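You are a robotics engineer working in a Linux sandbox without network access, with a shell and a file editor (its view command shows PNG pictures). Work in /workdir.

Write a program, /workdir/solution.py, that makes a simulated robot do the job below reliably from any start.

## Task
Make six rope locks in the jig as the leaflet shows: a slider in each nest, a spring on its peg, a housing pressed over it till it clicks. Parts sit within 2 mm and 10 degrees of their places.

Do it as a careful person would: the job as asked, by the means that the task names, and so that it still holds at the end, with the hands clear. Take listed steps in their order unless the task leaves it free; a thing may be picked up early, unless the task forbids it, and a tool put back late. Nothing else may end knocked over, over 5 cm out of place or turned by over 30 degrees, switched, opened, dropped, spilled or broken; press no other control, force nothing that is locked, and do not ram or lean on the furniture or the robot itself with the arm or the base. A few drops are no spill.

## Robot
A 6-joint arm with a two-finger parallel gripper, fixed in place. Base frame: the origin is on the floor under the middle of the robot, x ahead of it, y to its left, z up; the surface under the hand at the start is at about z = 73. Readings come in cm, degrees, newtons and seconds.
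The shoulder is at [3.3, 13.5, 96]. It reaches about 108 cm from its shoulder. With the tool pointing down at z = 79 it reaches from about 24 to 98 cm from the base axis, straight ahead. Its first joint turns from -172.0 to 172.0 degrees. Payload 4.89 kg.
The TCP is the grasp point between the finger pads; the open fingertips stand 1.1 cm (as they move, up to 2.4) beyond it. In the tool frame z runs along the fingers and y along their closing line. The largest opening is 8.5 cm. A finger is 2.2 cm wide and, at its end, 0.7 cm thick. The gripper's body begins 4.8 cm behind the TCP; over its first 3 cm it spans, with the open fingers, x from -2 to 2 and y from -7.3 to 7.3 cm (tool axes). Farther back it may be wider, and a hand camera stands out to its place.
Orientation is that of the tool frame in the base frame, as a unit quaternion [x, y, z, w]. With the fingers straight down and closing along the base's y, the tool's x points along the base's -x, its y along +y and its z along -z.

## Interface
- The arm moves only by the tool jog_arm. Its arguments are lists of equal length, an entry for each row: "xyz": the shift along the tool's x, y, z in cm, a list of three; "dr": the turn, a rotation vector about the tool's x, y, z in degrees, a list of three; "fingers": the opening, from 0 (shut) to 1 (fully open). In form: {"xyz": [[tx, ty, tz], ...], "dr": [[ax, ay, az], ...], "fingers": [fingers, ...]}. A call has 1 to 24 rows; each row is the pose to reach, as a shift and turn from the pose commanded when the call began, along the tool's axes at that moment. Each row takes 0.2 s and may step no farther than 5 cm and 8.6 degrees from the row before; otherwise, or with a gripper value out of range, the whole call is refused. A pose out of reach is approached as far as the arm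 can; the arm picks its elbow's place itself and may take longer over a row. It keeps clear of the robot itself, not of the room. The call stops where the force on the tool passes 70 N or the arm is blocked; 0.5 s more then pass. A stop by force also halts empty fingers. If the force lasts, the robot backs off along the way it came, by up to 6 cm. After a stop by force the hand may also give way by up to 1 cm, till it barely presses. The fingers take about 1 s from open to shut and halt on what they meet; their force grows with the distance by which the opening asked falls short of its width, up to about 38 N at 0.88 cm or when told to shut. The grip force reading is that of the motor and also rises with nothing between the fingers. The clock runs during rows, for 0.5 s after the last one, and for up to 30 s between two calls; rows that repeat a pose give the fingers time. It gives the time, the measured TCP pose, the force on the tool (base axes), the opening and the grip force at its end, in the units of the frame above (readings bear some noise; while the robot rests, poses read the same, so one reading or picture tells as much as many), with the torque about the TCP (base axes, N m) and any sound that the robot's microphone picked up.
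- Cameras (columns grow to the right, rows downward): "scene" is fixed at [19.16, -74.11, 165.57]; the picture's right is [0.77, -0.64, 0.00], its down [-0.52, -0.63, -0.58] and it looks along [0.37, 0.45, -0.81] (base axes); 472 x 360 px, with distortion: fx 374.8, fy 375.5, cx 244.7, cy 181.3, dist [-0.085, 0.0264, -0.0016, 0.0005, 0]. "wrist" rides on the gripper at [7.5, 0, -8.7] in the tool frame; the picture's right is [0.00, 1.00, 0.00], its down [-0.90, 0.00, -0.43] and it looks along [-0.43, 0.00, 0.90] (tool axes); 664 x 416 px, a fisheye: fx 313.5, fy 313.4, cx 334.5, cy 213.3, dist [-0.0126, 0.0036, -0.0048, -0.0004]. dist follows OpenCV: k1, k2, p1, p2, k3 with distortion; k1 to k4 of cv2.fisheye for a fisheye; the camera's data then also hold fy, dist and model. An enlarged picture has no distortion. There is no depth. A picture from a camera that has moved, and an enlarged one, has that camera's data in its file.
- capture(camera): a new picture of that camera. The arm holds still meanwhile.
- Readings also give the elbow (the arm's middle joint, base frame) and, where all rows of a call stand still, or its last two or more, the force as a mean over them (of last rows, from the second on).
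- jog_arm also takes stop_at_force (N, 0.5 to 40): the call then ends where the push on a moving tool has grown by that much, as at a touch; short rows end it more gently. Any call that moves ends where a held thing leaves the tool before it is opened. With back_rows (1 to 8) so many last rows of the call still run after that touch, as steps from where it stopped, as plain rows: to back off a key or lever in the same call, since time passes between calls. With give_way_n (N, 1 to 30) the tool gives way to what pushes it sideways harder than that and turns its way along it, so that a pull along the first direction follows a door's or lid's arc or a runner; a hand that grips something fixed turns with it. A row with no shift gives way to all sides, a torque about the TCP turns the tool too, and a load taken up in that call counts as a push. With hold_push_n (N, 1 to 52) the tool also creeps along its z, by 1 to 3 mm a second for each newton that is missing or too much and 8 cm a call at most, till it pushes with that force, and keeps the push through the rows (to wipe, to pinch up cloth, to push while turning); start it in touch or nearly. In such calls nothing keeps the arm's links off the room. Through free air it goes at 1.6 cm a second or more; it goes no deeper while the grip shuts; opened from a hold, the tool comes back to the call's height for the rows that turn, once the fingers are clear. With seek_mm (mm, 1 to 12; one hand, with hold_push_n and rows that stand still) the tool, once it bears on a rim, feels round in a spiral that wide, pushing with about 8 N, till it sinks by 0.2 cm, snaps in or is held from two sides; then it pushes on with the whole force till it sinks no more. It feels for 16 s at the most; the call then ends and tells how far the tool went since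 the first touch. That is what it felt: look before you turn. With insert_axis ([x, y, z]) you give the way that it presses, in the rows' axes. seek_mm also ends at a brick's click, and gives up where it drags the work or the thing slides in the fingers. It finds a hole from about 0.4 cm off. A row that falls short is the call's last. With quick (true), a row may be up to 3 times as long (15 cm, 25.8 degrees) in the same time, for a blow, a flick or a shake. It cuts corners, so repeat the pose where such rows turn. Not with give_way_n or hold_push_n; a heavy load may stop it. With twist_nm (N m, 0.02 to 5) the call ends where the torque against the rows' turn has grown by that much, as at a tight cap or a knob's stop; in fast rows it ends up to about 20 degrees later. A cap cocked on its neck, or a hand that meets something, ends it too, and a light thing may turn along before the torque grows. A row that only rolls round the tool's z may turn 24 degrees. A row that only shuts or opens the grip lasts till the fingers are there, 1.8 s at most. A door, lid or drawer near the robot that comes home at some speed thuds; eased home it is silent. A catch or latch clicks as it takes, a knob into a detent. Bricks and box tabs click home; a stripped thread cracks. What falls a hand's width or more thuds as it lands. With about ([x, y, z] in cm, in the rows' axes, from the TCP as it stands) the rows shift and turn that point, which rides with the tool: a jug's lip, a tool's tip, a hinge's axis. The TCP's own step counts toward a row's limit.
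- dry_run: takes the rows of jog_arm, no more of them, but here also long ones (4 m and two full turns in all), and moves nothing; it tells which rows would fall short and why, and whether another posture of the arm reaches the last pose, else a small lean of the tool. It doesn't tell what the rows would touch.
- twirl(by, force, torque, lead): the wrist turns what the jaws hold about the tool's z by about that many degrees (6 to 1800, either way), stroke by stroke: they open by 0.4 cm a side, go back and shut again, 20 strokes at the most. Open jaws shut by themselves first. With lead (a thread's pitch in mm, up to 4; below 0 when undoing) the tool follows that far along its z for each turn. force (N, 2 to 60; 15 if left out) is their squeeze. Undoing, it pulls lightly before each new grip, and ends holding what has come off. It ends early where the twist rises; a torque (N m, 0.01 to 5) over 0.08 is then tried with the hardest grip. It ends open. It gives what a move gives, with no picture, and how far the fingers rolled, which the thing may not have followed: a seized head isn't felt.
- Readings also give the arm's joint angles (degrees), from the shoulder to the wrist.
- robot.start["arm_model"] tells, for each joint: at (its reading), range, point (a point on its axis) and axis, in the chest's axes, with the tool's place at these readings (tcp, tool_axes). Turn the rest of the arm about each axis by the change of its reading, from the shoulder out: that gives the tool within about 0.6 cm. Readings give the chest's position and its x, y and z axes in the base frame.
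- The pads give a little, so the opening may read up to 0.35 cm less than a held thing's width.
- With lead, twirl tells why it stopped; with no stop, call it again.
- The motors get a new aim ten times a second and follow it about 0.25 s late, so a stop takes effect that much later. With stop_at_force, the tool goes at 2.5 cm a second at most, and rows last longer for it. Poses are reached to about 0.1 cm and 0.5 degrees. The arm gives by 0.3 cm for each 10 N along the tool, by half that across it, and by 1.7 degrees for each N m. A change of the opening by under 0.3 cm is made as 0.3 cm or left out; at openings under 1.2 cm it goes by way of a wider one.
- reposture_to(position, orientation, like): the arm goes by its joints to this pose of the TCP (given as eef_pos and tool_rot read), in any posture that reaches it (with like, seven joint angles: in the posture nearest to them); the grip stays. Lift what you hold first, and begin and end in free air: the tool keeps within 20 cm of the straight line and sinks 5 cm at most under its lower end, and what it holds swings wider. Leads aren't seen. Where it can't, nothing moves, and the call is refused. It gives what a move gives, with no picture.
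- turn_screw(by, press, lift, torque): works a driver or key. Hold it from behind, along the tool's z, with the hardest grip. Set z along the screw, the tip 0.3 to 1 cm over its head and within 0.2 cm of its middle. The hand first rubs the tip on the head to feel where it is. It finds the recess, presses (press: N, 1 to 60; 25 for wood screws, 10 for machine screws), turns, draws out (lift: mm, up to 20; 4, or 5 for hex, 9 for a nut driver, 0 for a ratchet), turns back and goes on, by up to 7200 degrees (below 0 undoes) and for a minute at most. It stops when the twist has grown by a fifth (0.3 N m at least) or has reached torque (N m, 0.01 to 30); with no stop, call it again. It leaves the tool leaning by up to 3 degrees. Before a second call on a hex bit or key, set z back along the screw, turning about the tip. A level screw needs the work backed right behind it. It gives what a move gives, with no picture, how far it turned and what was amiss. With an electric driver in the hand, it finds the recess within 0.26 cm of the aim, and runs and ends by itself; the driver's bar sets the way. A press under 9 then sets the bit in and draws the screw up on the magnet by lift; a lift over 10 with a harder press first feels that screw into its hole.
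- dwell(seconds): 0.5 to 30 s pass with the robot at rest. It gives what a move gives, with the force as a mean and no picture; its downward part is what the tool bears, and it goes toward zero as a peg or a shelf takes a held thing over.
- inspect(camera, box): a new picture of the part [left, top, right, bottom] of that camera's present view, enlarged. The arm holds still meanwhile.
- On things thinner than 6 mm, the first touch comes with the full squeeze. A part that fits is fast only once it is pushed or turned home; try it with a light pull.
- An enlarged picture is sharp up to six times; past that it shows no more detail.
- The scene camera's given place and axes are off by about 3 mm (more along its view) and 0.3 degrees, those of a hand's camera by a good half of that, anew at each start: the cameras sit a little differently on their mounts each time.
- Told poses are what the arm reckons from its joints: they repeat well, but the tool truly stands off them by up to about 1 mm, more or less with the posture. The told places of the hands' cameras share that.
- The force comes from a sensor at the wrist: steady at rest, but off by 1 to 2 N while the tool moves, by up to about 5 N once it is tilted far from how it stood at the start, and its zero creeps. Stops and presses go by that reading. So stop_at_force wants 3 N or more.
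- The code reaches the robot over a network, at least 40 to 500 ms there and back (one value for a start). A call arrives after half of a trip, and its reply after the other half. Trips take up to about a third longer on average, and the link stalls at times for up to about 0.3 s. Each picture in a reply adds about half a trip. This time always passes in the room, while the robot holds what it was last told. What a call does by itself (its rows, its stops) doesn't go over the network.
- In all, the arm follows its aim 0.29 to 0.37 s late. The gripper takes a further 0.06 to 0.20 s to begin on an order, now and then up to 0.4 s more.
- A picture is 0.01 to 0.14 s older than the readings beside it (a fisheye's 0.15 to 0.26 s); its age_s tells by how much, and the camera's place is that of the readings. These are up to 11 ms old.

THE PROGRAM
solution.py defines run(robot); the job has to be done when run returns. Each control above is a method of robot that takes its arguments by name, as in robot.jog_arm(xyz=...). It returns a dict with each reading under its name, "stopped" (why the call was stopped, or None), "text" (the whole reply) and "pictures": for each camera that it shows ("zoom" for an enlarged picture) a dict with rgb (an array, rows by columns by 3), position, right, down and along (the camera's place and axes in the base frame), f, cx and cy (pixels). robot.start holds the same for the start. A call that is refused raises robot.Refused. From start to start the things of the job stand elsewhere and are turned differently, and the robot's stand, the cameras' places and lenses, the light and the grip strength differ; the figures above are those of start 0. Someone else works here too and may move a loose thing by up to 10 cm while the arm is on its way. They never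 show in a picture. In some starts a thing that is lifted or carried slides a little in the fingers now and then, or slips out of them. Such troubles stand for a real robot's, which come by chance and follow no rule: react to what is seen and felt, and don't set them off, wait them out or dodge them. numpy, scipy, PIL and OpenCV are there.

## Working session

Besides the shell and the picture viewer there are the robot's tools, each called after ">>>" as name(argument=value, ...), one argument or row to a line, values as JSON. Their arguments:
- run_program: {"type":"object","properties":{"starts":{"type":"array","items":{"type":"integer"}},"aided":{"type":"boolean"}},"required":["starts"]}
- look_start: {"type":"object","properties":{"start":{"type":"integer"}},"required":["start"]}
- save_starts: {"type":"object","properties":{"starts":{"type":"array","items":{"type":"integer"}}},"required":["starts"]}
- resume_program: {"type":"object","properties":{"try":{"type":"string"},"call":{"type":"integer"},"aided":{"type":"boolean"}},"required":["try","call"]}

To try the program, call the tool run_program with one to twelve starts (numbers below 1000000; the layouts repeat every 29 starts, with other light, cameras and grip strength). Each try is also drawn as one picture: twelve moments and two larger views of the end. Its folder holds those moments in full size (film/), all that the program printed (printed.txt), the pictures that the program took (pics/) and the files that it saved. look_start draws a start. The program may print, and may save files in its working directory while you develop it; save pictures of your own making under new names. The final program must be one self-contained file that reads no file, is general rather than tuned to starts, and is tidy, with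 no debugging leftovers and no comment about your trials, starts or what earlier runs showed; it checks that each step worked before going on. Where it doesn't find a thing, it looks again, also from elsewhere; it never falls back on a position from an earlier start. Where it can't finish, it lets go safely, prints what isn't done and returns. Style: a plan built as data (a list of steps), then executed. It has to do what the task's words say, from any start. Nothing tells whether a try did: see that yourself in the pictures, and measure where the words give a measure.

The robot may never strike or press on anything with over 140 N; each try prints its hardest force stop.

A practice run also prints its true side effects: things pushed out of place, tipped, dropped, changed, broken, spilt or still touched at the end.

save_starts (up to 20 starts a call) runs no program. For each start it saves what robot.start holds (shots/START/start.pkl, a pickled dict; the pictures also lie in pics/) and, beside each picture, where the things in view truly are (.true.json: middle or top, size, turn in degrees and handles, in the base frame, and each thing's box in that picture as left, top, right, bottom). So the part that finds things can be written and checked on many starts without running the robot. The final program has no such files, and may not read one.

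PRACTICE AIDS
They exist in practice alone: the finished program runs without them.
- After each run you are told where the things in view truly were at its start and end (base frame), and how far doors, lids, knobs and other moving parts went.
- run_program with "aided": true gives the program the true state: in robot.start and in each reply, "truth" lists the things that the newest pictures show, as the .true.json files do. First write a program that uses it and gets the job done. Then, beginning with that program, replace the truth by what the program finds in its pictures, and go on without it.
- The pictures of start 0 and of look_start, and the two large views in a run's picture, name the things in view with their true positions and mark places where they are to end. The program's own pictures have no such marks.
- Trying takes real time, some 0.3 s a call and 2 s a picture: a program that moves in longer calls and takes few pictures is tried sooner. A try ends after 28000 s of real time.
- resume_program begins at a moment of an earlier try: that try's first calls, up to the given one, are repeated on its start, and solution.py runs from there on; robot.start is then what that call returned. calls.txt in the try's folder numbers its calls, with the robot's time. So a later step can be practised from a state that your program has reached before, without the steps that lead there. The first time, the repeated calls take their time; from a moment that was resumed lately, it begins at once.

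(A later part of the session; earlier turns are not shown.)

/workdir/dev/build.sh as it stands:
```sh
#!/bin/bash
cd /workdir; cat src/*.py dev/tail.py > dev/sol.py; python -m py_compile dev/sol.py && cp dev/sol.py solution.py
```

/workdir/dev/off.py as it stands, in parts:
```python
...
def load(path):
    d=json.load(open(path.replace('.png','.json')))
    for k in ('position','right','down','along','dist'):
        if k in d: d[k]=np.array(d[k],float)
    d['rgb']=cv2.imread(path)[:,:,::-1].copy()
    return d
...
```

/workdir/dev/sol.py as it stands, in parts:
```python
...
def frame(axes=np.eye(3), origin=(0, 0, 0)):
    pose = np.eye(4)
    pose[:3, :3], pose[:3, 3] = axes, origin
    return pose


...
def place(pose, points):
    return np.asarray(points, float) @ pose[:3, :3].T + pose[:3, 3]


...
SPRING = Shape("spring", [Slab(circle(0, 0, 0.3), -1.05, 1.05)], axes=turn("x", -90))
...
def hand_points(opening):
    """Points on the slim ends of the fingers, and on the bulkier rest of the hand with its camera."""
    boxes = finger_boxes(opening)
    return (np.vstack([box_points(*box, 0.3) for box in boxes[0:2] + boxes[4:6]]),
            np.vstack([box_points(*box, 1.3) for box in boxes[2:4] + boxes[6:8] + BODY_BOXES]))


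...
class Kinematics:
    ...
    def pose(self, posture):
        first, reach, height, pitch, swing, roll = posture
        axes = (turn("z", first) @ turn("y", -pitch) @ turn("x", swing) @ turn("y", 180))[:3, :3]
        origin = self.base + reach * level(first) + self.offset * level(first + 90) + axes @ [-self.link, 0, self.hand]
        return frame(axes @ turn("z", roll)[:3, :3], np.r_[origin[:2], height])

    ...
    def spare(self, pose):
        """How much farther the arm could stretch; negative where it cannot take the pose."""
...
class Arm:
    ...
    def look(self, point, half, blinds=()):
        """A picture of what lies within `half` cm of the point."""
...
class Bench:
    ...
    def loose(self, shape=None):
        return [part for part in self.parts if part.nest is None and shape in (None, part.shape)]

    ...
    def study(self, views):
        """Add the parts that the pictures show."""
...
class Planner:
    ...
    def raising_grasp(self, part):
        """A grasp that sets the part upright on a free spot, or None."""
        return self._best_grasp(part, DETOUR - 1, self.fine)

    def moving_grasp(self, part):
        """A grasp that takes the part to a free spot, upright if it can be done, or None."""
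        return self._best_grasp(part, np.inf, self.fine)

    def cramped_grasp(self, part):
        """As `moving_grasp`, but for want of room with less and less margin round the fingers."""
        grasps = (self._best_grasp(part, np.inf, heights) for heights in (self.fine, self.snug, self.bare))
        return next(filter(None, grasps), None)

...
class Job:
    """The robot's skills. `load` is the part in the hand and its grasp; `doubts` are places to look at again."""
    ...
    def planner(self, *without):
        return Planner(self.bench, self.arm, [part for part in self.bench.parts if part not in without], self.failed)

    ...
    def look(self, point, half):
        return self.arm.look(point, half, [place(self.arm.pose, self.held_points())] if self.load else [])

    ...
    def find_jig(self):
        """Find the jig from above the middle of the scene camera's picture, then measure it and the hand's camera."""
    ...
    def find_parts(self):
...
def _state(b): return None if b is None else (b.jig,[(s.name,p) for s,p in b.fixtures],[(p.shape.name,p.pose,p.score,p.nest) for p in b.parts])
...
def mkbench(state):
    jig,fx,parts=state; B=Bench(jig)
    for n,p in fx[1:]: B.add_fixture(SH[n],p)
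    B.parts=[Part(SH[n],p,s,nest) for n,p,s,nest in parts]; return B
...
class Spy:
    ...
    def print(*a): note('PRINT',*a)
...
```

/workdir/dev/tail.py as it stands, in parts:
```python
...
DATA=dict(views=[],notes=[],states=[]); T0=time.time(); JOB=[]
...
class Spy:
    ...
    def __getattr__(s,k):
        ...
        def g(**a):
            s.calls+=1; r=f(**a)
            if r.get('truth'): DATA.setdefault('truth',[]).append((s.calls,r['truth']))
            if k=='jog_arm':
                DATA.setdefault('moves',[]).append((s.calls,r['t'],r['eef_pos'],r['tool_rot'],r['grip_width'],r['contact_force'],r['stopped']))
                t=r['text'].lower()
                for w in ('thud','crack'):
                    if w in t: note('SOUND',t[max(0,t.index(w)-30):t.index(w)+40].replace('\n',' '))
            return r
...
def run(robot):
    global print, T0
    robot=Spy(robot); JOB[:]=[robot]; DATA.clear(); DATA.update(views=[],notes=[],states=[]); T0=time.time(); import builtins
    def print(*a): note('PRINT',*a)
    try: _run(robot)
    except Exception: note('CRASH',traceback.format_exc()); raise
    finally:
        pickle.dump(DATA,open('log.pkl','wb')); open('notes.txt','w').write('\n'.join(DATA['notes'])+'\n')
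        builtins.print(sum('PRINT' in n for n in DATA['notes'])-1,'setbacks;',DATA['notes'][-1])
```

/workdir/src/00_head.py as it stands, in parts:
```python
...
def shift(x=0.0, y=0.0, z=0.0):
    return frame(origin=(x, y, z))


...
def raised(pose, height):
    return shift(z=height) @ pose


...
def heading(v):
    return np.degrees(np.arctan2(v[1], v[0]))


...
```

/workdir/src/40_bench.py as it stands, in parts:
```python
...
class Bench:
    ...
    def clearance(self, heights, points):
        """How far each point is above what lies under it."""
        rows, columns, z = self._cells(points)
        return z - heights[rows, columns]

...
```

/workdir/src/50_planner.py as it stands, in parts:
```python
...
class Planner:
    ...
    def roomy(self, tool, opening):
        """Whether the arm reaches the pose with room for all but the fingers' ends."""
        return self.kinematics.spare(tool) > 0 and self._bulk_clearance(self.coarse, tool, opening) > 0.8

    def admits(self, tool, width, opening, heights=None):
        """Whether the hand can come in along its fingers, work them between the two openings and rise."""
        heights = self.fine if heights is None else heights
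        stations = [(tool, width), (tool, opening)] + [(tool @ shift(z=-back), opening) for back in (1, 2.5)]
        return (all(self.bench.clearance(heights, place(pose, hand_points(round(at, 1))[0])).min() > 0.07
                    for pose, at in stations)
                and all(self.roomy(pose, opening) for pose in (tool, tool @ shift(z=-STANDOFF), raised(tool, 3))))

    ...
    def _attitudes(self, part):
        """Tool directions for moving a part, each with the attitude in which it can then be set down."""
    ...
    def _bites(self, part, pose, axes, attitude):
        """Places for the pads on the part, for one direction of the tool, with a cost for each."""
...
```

View /workdir/dev/o.png

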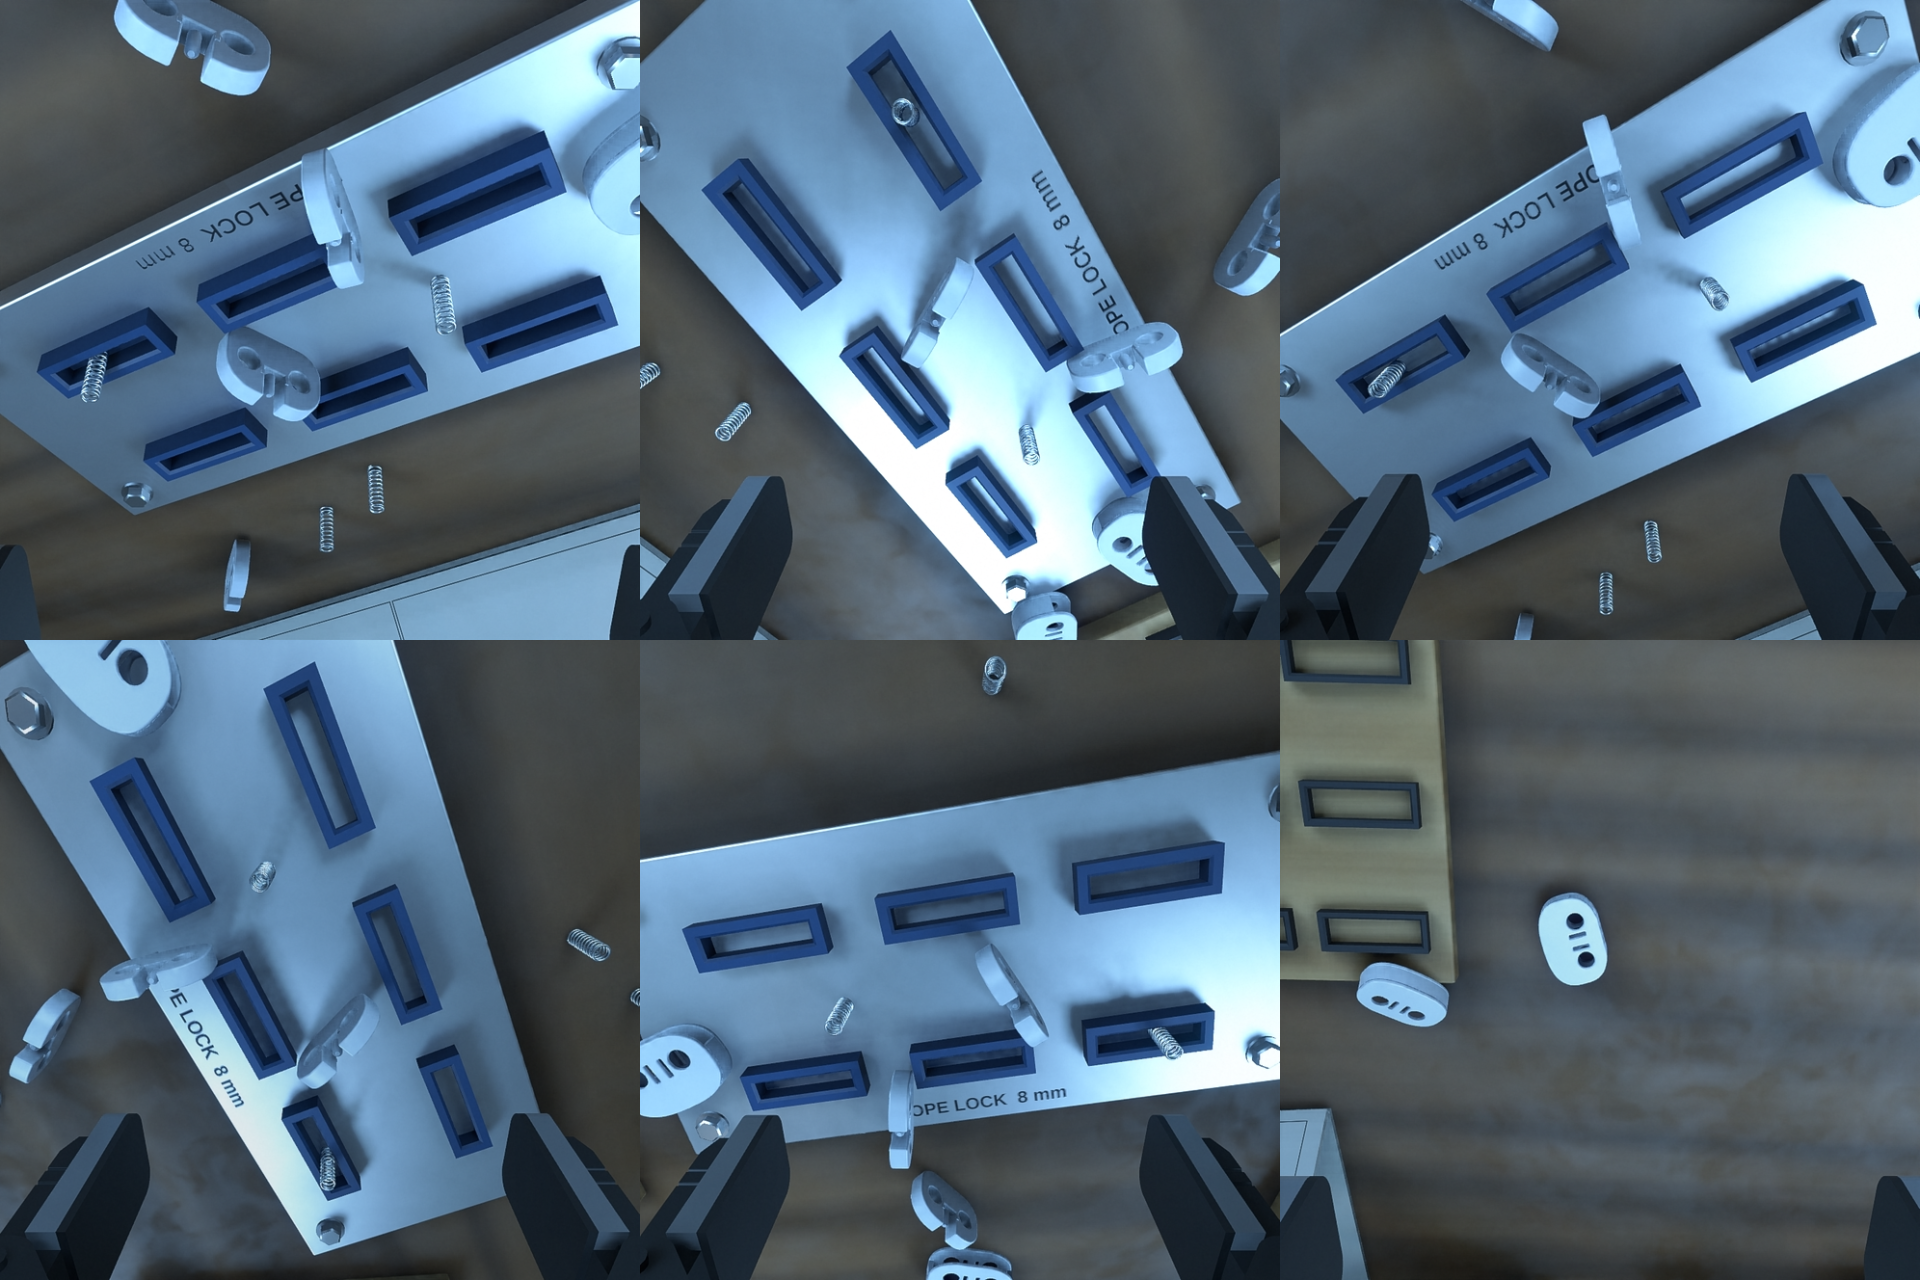

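```bash
cd /workdir; cat dev/off.py | head -30; cat runs/028_start20/pics/$(ls runs/028_start20/pics | grep zoom.json | head -1); echo; python - <<'E'
import json,glob,numpy as np
fs=sorted(glob.glob('runs/028_start20/pics/*_zoom.json'),key=lambda f:int(f.split('/')[-1].split('_')[0]))
for i,f in enumerate(fs):
    j=json.load(open(f)); p=np.array(j['position']); a=np.array(j['along']); t=p+a*(74-p[2])/a[2]
    if np.linalg.norm(t[:2]-[79,-60])<7 and i<150: print(i,f.split('/')[-1],t.round(1),p.round(1),round(j['f']))
E
```

```text
import numpy as np, cv2, json, glob, os
def load(path):
    d=json.load(open(path.replace('.png','.json')))
    for k in ('position','right','down','along','dist'):
        if k in d: d[k]=np.array(d[k],float)
    d['rgb']=cv2.imread(path)[:,:,::-1].copy()
    return d
def proj(pic,P):
    P=np.asarray(P,float)-pic['position']
    x,y,z=P@pic['right'],P@pic['down'],P@pic['along']
    m=pic.get('model')
    if m=='fisheye':
        r=np.hypot(x,y); th=np.arctan2(r,z); k=pic['dist']
        s=th*(1+k[0]*th**2+k[1]*th**4+k[2]*th**6+k[3]*th**8)/np.maximum(r,1e-9)
        a,b=x*s,y*s
    else:
        a,b=x/z,y/z
        if m=='radial':
            k1,k2,p1,p2,k3=pic['dist']; r2=a*a+b*b; s=1+k1*r2+k2*r2*r2+k3*r2**3
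            a,b=a*s+2*p1*a*b+p2*(r2+2*a*a), b*s+p1*(r2+2*b*b)+2*p2*a*b
    return np.stack([pic['cx']+pic['f']*a,pic['cy']+pic.get('fy',pic['f'])*b],-1)
def rect(pic,c,u,v,hw,hh,ppc):
    xs=np.arange(-hw*ppc,hw*ppc+1)/ppc; ys=-np.arange(-hh*ppc,hh*ppc+1)/ppc
    P=np.array(c,float)+xs[None,:,None]*np.array(u)+ys[:,None,None]*np.array(v)
    uv=proj(pic,P).astype(np.float32)
    return cv2.remap(pic['rgb'],uv[...,0],uv[...,1],cv2.INTER_CUBIC)
def grid(im,hw,hh,ppc,step=0.5):
    im=im[:,:,::-1].copy(); o=im.copy()
    for x in np.arange(-np.floor(hw/step)*step,hw,step):
        X=int(round((x+hw)*ppc)); cv2.line(o,(X,0),(X,im.shape[0]),(0,255,255) if abs(x)>1e-6 else (0,0,255),1)
{"position": [48.87, -32.55, 121.86], "right": [0.5993, 0.8005, 0.0011], "down": [0.723, -0.5419, 0.4287], "along": [0.3438, -0.2562, -0.9034], "f": 406.1, "cx": 334.4, "cy": 401.6, "age_s": 0.213}
40 160_zoom.json [ 74.7 -58.7  74. ] [ 82.5 -58.   90.5] 1145
65 270_zoom.json [ 81.6 -60.   74. ] [ 70.4 -61.1  87.2] 1083
75 326_zoom.json [ 76.8 -61.3  74. ] [ 76.6 -55.4  90.8] 1135
76 328_zoom.json [ 76.7 -60.3  74. ] [ 76.7 -63.5  91.1] 1103
77 330_zoom.json [ 76.7 -61.6  74. ] [ 76.6 -58.6  91.7] 1144
78 332_zoom.json [ 76.7 -60.4  74. ] [ 76.8 -63.5  91.1] 1102
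79 341_zoom.json [ 77.1 -64.3  74. ] [ 74.5 -48.3  96.5] 706
80 343_zoom.json [ 79.6 -61.2  74. ] [ 63.5 -60.9  96.5] 712
81 346_zoom.json [ 77.6 -63.6  74. ] [ 74.9 -47.8  96.5] 710
82 348_zoom.json [ 80.2 -60.7  74. ] [ 64.1 -60.5  96.5] 708
83 351_zoom.json [ 77.6 -63.6  74. ] [ 74.9 -47.8  96.5] 712
84 354_zoom.json [ 80.3 -60.6  74. ] [ 64.1 -60.4  96.5] 708
85 357_zoom.json [ 77.6 -63.7  74. ] [ 74.9 -47.8  96.6] 712
86 359_zoom.json [ 80.1 -60.6  74. ] [ 64.1 -60.5  96.5] 709
87 362_zoom.json [ 77.7 -63.6  74. ] [ 74.9 -47.8  96.6] 709
88 364_zoom.json [ 80.2 -60.7  74. ] [ 64.1 -60.4  96.5] 708
89 368_zoom.json [ 77.6 -63.6  74. ] [ 74.9 -47.8  96.6] 709
90 370_zoom.json [ 80.2 -60.7  74. ] [ 64.  -60.4  96.5] 711
91 373_zoom.json [ 77.6 -63.7  74. ] [ 74.9 -47.7  96.5] 708
92 375_zoom.json [ 80.3 -60.6  74. ] [ 64.2 -60.5  96.5] 708
93 378_zoom.json [ 77.6 -63.7  74. ] [ 74.9 -47.8  96.5] 708
94 380_zoom.json [ 80.2 -60.6  74. ] [ 64.1 -60.4  96.5] 708
95 384_zoom.json [ 77.7 -63.6  74. ] [ 74.9 -47.8  96.5] 705
96 386_zoom.json [ 80.2 -60.7  74. ] [ 64.2 -60.4  96.6] 708
97 389_zoom.json [ 77.6 -63.6  74. ] [ 74.9 -47.8  96.6] 708
98 391_zoom.json [ 80.1 -60.6  74. ] [ 64.  -60.6  96.5] 709
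128 607_zoom.json [ 77.7 -63.6  74. ] [ 75.1 -47.7  96.6] 713
129 609_zoom.json [ 80.4 -60.5  74. ] [ 64.2 -60.4  96.6] 707
130 612_zoom.json [ 77.7 -63.7  74. ] [ 74.9 -47.8  96.6] 709
131 614_zoom.json [ 80.2 -60.6  74. ] [ 64.1 -60.5  96.6] 708
132 617_zoom.json [ 77.7 -63.7  74. ] [ 75.  -47.8  96.6] 708
133 619_zoom.json [ 80.1 -60.5  74. ] [ 64.1 -60.6  96.5] 709
134 622_zoom.json [ 77.7 -63.6  74. ] [ 75.  -47.7  96.5] 709
135 624_zoom.json [ 80.2 -60.6  74. ] [ 64.2 -60.5  96.5] 705
136 628_zoom.json [ 77.8 -63.7  74. ] [ 75.  -47.8  96.5] 709
137 630_zoom.json [ 80.2 -60.7  74. ] [ 64.2 -60.4  96.5] 709
138 633_zoom.json [ 77.7 -63.6  74. ] [ 74.9 -47.8  96.5] 710
139 635_zoom.json [ 80.2 -60.7  74. ] [ 64.2 -60.5  96.5] 708
140 638_zoom.json [ 77.7 -63.7  74. ] [ 74.9 -47.8  96.5] 709
141 640_zoom.json [ 80.2 -60.6  74. ] [ 64.1 -60.4  96.6] 708
142 643_zoom.json [ 77.7 -63.7  74. ] [ 74.9 -47.8  96.6] 708
143 645_zoom.json [ 80.2 -60.6  74. ] [ 64.1 -60.4  96.5] 707
144 648_zoom.json [ 77.6 -63.6  74. ] [ 74.9 -47.8  96.6] 708
145 650_zoom.json [ 80.2 -60.7  74. ] [ 64.1 -60.5  96.5] 709
146 654_zoom.json [ 77.7 -63.7  74. ] [ 74.9 -47.8  96.5] 707
147 656_zoom.json [ 80.1 -60.7  74. ] [ 64.2 -60.4  96.5] 708
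```

```bash
cd /workdir; cat > dev/pics.py <<'E'
import cv2,glob,numpy as np,sys
run=sys.argv[1]; idx=[int(a) for a in sys.argv[2:]]
fs=sorted(glob.glob(f'/workdir/runs/{run}/pics/*_zoom.png'),key=lambda f:int(f.split('/')[-1].split('_')[0]))
ims=[cv2.putText(cv2.resize(cv2.imread(fs[i]),(520,520),interpolation=cv2.INTER_AREA),str(i),(5,25),0,0.8,(0,255,255),2) for i in idx]
n=3 if len(ims)!=4 else 2
while len(ims)%n: ims.append(ims[0]*0)
cv2.imwrite('/workdir/dev/o.png',np.vstack([np.hstack(ims[k:k+n]) for k in range(0,len(ims),n)]))
E
python dev/pics.py 028_start20 40 65 75 76 78 80
```

```text
(no output)
```

View /workdir/dev/o.png

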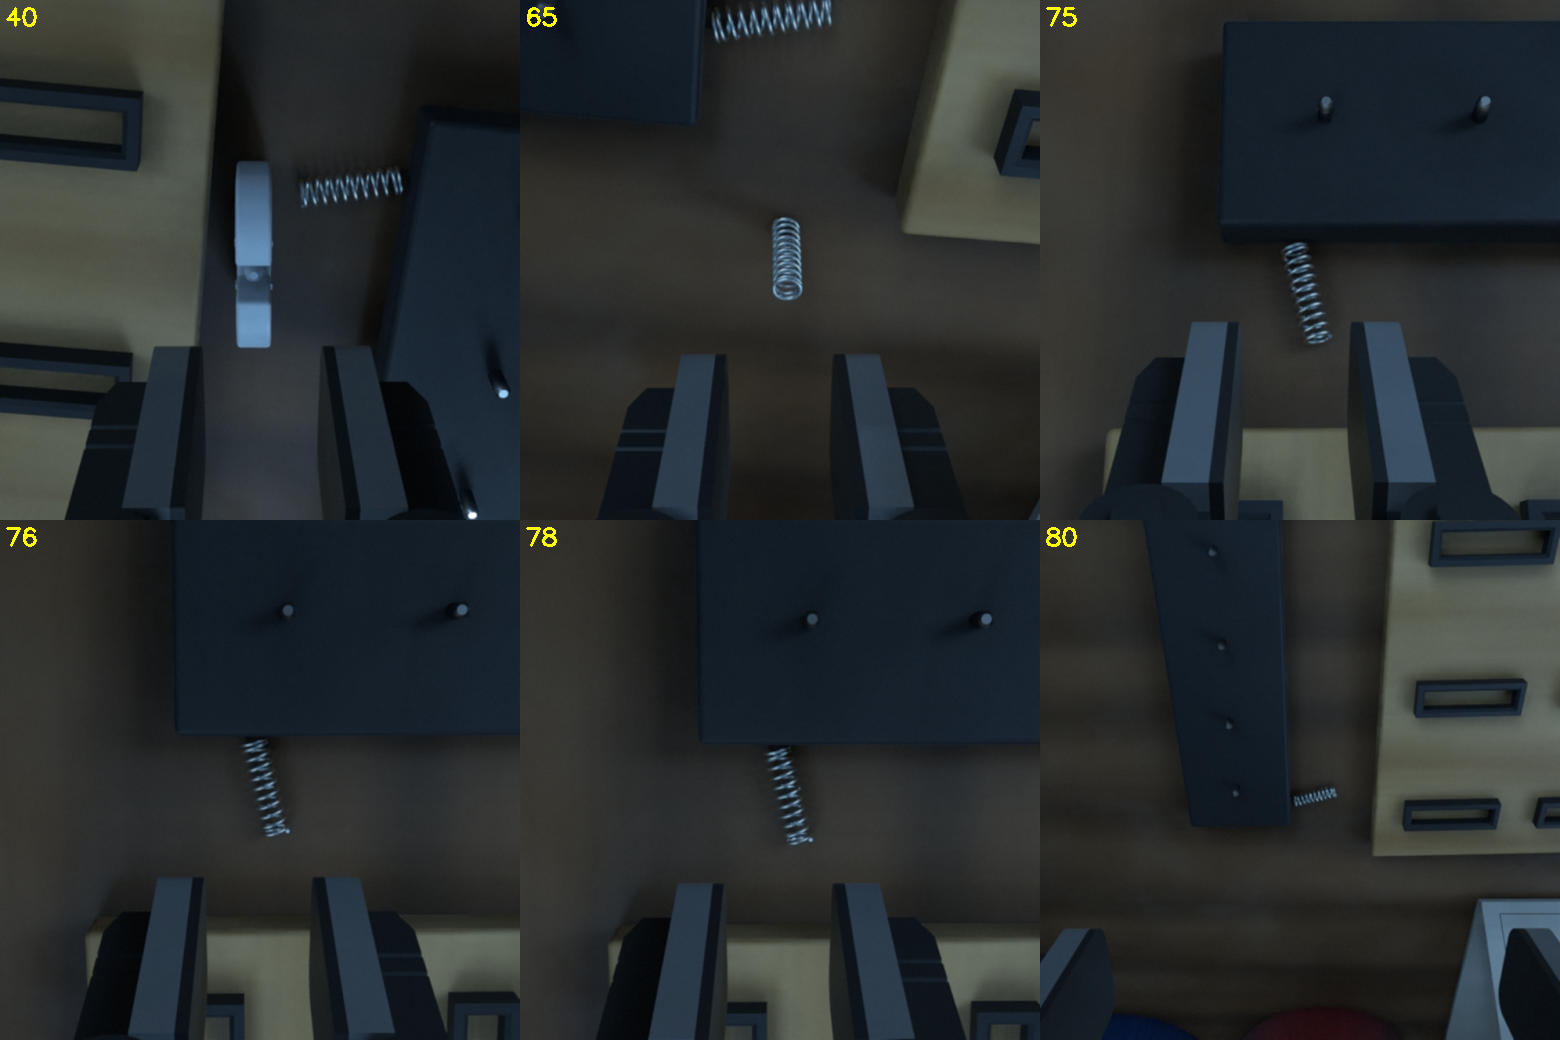

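>>> save_starts(
  starts=[20,21,22,23,24],
)

```text
shots/20: start.pkl, pics/000_scene.true.json, pics/000_wrist.true.json
shots/21: start.pkl, pics/000_scene.true.json, pics/000_wrist.true.json
shots/22: start.pkl, pics/000_scene.true.json, pics/000_wrist.true.json
shots/23: start.pkl, pics/000_scene.true.json, pics/000_wrist.true.json
shots/24: start.pkl, pics/000_scene.true.json, pics/000_wrist.true.json
```

```bash
cd /workdir/dev; bash build.sh; cat > replay.py <<'E'
"""offline replay of a run's pictures with an ideal arm"""
from rep import *
import sol
class Replay:
    Refused=Exception
    def __init__(s,run):
        s.start=pickle.load(open(f"/workdir/shots/{int(run.split('start')[1])%29}/start.pkl",'rb'))
        d=f'/workdir/runs/{run}'
        s.start['pictures']['wrist']=dict(s.start['pictures']['wrist'],**{k:v for k,v in off.load(d+'/pics/000_wrist.png').items()})
        s.files=sorted(glob.glob(d+'/pics/*_zoom.png'),key=lambda f:int(f.split('/')[-1].split('_')[0]))
        s.k=0; s.calls=0; s.pose=frame(Rotation.from_quat(s.start['tool_rot']).as_matrix(),s.start['eef_pos']); s.w=8.53; s.rows=[]
    def jog_arm(s,xyz,dr,fingers,**o):
        s.calls+=1
        rows=[s.pose@frame(Rotation.from_rotvec(r,degrees=True).as_matrix(),x) for x,r in zip(xyz,dr)]
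        s.rows.append((s.calls,rows)); s.pose=rows[-1]; s.w=fingers[-1]*8.53
        return dict(eef_pos=s.pose[:3,3],tool_rot=Rotation.from_matrix(s.pose[:3,:3]).as_quat(),grip_width=s.w,contact_force=[0,0,0],text='',stopped=None)
    def inspect(s,**o):
        s.calls+=1; s.k+=1
        return dict(pictures=dict(zoom=off.load(s.files[s.k-1])))
def begin_job(run,parts=True):
    r=Replay(run); job=Job(r); sol.JOB[:]=[r]
    job.find_jig()
    if parts: job.find_parts()
    return r,job
def getview(r,job,i,width=8.53):
    r.k=i; job.arm.width=width; v=job.arm.look(np.array([50,0,70.]),3); v.rgb=off.load(r.files[i])['rgb']; return v
def parts(b): 
    for p in b.parts: print(p.shape.name,f'{p.score:.2f}',p.centre,'y',p.pose[:3,1],'uv',place(b.to_jig,p.centre))
E
cat > r20.py <<'E'
from replay import *
r,job=begin_job('028_start20'); parts(job.bench); print(r.k)
pickle.dump((sol._state(job.bench),job.arm.correction),open('s20.pkl','wb'))
b=job.bench
for ids in ((79,80),(81,82),(83,84)):
    b.parts=[]; b.study([getview(r,job,i) for i in ids]); print(ids); parts(b)
    for p in b.loose(SPRING):
        pl=job.planner(p); 
        for g in (pl.raising_grasp(p),pl.moving_grasp(p),pl.cramped_grasp(p)): print('  ',None if g is None else (g.tool[:3,3],g.tool[:3,2],g.tool[:3,1]))
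E
time python r20.py
```

```text
slider 0.84 [ 76.8  -22.35  74.33] y [-0.  0.  1.] uv [-6.7   8.82  1.3 ]
housing 0.87 [ 77.81 -35.97  73.58] y [ 0.01 -1.    0.  ] uv [6.92 9.83 0.55]
housing 0.83 [ 60.86 -27.2   74.26] y [-0.19 -0.98 -0.07] uv [-1.85 -7.12  1.24]
slider 0.81 [ 80.1  -40.17  74.33] y [-0.  0.  1.] uv [11.12 12.12  1.29]
housing 0.81 [ 74.35 -17.75  74.45] y [ 0.59 -0.76 -0.27] uv [-11.3    6.37   1.43]
housing 0.87 [ 72.71 -10.39  74.79] y [-0.66 -0.68 -0.34] uv [-18.65   4.73   1.77]
slider 0.83 [ 75.09 -58.73  74.33] y [-0. -0.  1.] uv [29.68  7.12  1.28]
slider 0.76 [ 69.95 -69.94  74.33] y [-0. -0.  1.] uv [40.9   1.98  1.28]
slider 0.88 [ 63.22 -58.02  74.33] y [0. 0. 1.] uv [28.97 -4.76  1.29]
slider 0.83 [ 55.38 -59.39  74.33] y [0. 0. 1.] uv [ 30.34 -12.59   1.29]
housing 0.83 [ 44.76 -19.2   73.58] y [-0.47  0.88  0.  ] uv [ -9.85 -23.22   0.56]
housing 0.73 [51.66 -7.9  73.58] y [ 0.32  0.95 -0.  ] uv [-21.14 -16.32   0.57]
spring 0.61 [ 64.59 -31.62  75.08] y [0. 0. 1.] uv [ 2.58 -3.39  2.05]
spring 0.87 [ 80.99 -59.83  74.08] y [0. 0. 1.] uv [30.79 13.01  1.03]
spring 0.85 [ 83.06 -67.4   74.08] y [0. 0. 1.] uv [38.35 15.09  1.03]
spring 0.41 [ 76.52 -61.04  74.08] y [0. 0. 1.] uv [32.    8.55  1.03]
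spring 0.84 [ 51.49 -51.45  74.08] y [0. 0. 1.] uv [ 22.41 -16.49   1.04]
spring 0.87 [ 51.08 -59.07  74.08] y [0. 0. 1.] uv [ 30.02 -16.89   1.04]
25
(79, 80)
spring 0.62 [ 77.1  -60.58  73.33] y [-0.21  0.98  0.  ] uv [31.53  9.13  0.28]
   None
   None
   None
(81, 82)
spring 0.62 [ 77.08 -60.57  73.33] y [-0.21  0.98  0.  ] uv [31.53  9.11  0.28]
   None
   None
   None
(83, 84)
spring 0.62 [ 77.07 -60.61  73.33] y [-0.21  0.98  0.  ] uv [31.56  9.1   0.28]
   None
   None
   None
real	1m3.036s
user	1m2.173s
sys	0m1.245s
```

```bash
cd /workdir/dev; cat > r20b.py <<'E'
from replay import *
r=Replay('028_start20'); job=Job(r); sol.JOB[:]=[r]
st,job.arm.correction=pickle.load(open('s20.pkl','rb')); b=job.bench=mkbench(st)
print([(s.name,p[:3,3],round(heading(p[:3,0]),1)) for s,p in b.fixtures], job.arm.kinematics.base, job.arm.kinematics.span)
b.parts=[]; b.study([getview(r,job,i) for i in (79,80)]); parts(b); p=b.parts[0]
pl=job.planner(p); K=job.arm.kinematics
for pose,axes,att,cost in pl._attitudes(p):
    rough=shift(*p.centre)@axes@shift(z=-2.0)
    bs=sorted(pl._bites(p,pose,axes,att),key=lambda e:e[0])
    if not pl.roomy(raised(rough,.5),3.0): continue
    def fing(g,h): return min(b.clearance(h,place(ps,hand_points(round(at,1))[0])).min() for ps,at in [(g.tool,g.width),(g.tool,g.opening)]+[(g.tool@shift(z=-k),g.opening) for k in (1,2.5)])
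    ok=[i for i,(c,g) in enumerate(bs) if fing(g,pl.fine)>0.07]
    ok2=[i for i in ok if pl.admits(bs[i][1].tool,bs[i][1].width,bs[i][1].opening)]
    print(f'{cost:.1f}',axes[:3,2],axes[:3,0],'stand' if att[2,1]>.9 else 'flat',len(bs),ok[:3],ok2[:3],f'{K.spare(rough):.1f} {K.spare(rough@shift(z=-5)):.1f}')
E
time python r20b.py | head -70
```

```text
[('jig', array([ 67.98, -29.05,  73.03]), np.float64(-90.0)), ('leaflet', array([ 84.35, -30.59,  73.03]), np.float64(-91.1)), ('housing rack', array([73.14, -2.95, 73.01]), np.float64(-84.0)), ('slider rack', array([ 71.82, -51.14,  73.04]), np.float64(-89.8)), ('peg bar', array([ 68.08, -64.19,  73.04]), np.float64(-90.0))] [ 6.    0.   95.99] 81.69409260868946
spring 0.62 [ 77.1  -60.58  73.33] y [-0.21  0.98  0.  ] uv [31.53  9.13  0.28]
10.3 [ 0.05 -0.25 -0.97] [-0.2   0.94 -0.26] flat 18 [] [] 4.1 4.9
10.5 [ 0.09 -0.41 -0.91] [-0.19  0.89 -0.42] flat 18 [] [] 6.9 8.5
10.3 [ 0.05 -0.25 -0.97] [ 0.2  -0.94  0.26] flat 18 [] [] 4.1 4.9
10.5 [ 0.09 -0.41 -0.91] [ 0.19 -0.89  0.42] flat 18 [] [] 6.9 8.5
10.3 [ 0.05 -0.25 -0.97] [ 0.2  -0.94  0.26] flat 18 [] [] 4.1 4.9
10.5 [ 0.09 -0.41 -0.91] [ 0.19 -0.89  0.42] flat 18 [] [] 6.9 8.5
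10.3 [ 0.05 -0.25 -0.97] [-0.2   0.94 -0.26] flat 18 [] [] 4.1 4.9
10.5 [ 0.09 -0.41 -0.91] [-0.19  0.89 -0.42] flat 18 [] [] 6.9 8.5
12.1 [ 0.11 -0.24 -0.97] [-0.39  0.88 -0.26] flat 18 [] [] 4.8 5.8
12.3 [ 0.17 -0.39 -0.91] [-0.37  0.83 -0.42] flat 18 [] [] 8.1 10.0
12.1 [ 0.11 -0.24 -0.97] [ 0.39 -0.88  0.26] flat 18 [] [] 4.8 5.8
12.3 [ 0.17 -0.39 -0.91] [ 0.37 -0.83  0.42] flat 18 [] [] 8.1 10.0
12.1 [ 0.11 -0.24 -0.97] [ 0.39 -0.88  0.26] flat 18 [] [] 4.8 5.8
12.3 [ 0.17 -0.39 -0.91] [ 0.37 -0.83  0.42] flat 18 [] [] 8.1 10.0
12.1 [ 0.11 -0.24 -0.97] [-0.39  0.88 -0.26] flat 18 [] [] 4.8 5.8
12.3 [ 0.17 -0.39 -0.91] [-0.37  0.83 -0.42] flat 18 [] [] 8.1 10.0
12.1 [ 0.   -0.26 -0.97] [-0.    0.97 -0.26] flat 18 [] [] 3.1 3.7
12.3 [ 0.   -0.42 -0.91] [-0.    0.91 -0.42] flat 18 [] [] 5.3 6.5
12.1 [ 0.   -0.26 -0.97] [ 0.   -0.97  0.26] flat 18 [] [] 3.1 3.7
12.3 [ 0.   -0.42 -0.91] [ 0.   -0.91  0.42] flat 18 [] [] 5.3 6.5
12.1 [-0.   -0.26 -0.97] [-0.   -0.97  0.26] flat 18 [] [] 3.1 3.7
12.3 [-0.   -0.42 -0.91] [-0.   -0.91  0.42] flat 18 [] [] 5.3 6.5
12.1 [-0.   -0.26 -0.97] [ 0.    0.97 -0.26] flat 18 [] [] 3.1 3.7
12.3 [-0.   -0.42 -0.91] [ 0.    0.91 -0.42] flat 18 [] [] 5.3 6.5
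13.9 [ 0.15 -0.21 -0.97] [-0.57  0.78 -0.26] flat 18 [] [] 5.3 6.4
14.1 [ 0.25 -0.34 -0.91] [-0.53  0.73 -0.42] flat 18 [] [] 8.9 11.0
13.9 [ 0.15 -0.21 -0.97] [-0.57  0.78 -0.26] flat 18 [] [] 5.3 6.4
14.1 [ 0.25 -0.34 -0.91] [-0.53  0.73 -0.42] flat 18 [] [] 8.9 11.0
13.9 [-0.05 -0.25 -0.97] [ 0.2   0.94 -0.26] flat 18 [] [] 2.0 2.3
14.1 [-0.09 -0.41 -0.91] [ 0.19  0.89 -0.42] flat 18 [] [] 3.5 4.2
13.9 [-0.05 -0.25 -0.97] [-0.2  -0.94  0.26] flat 18 [] [] 2.0 2.3
14.1 [-0.09 -0.41 -0.91] [-0.19 -0.89  0.42] flat 18 [] [] 3.5 4.2
13.9 [-0.05 -0.25 -0.97] [-0.2  -0.94  0.26] flat 18 [] [] 2.0 2.3
14.1 [-0.09 -0.41 -0.91] [-0.19 -0.89  0.42] flat 18 [] [] 3.5 4.2
13.9 [-0.05 -0.25 -0.97] [ 0.2   0.94 -0.26] flat 18 [] [] 2.0 2.3
14.1 [-0.09 -0.41 -0.91] [ 0.19  0.89 -0.42] flat 18 [] [] 3.5 4.2
20.3 [ 0.25  0.05 -0.97] [-0.94 -0.2  -0.26] flat 18 [] [] 2.9 3.4
20.5 [ 0.41  0.09 -0.91] [-0.89 -0.19 -0.42] flat 12 [] [] 5.2 6.2
20.3 [ 0.25  0.05 -0.97] [0.94 0.2  0.26] flat 18 [] [] 2.9 3.4
20.5 [ 0.41  0.09 -0.91] [0.89 0.19 0.42] flat 12 [] [] 5.2 6.2
real	0m4.256s
user	0m4.176s
sys	0m0.219s
```

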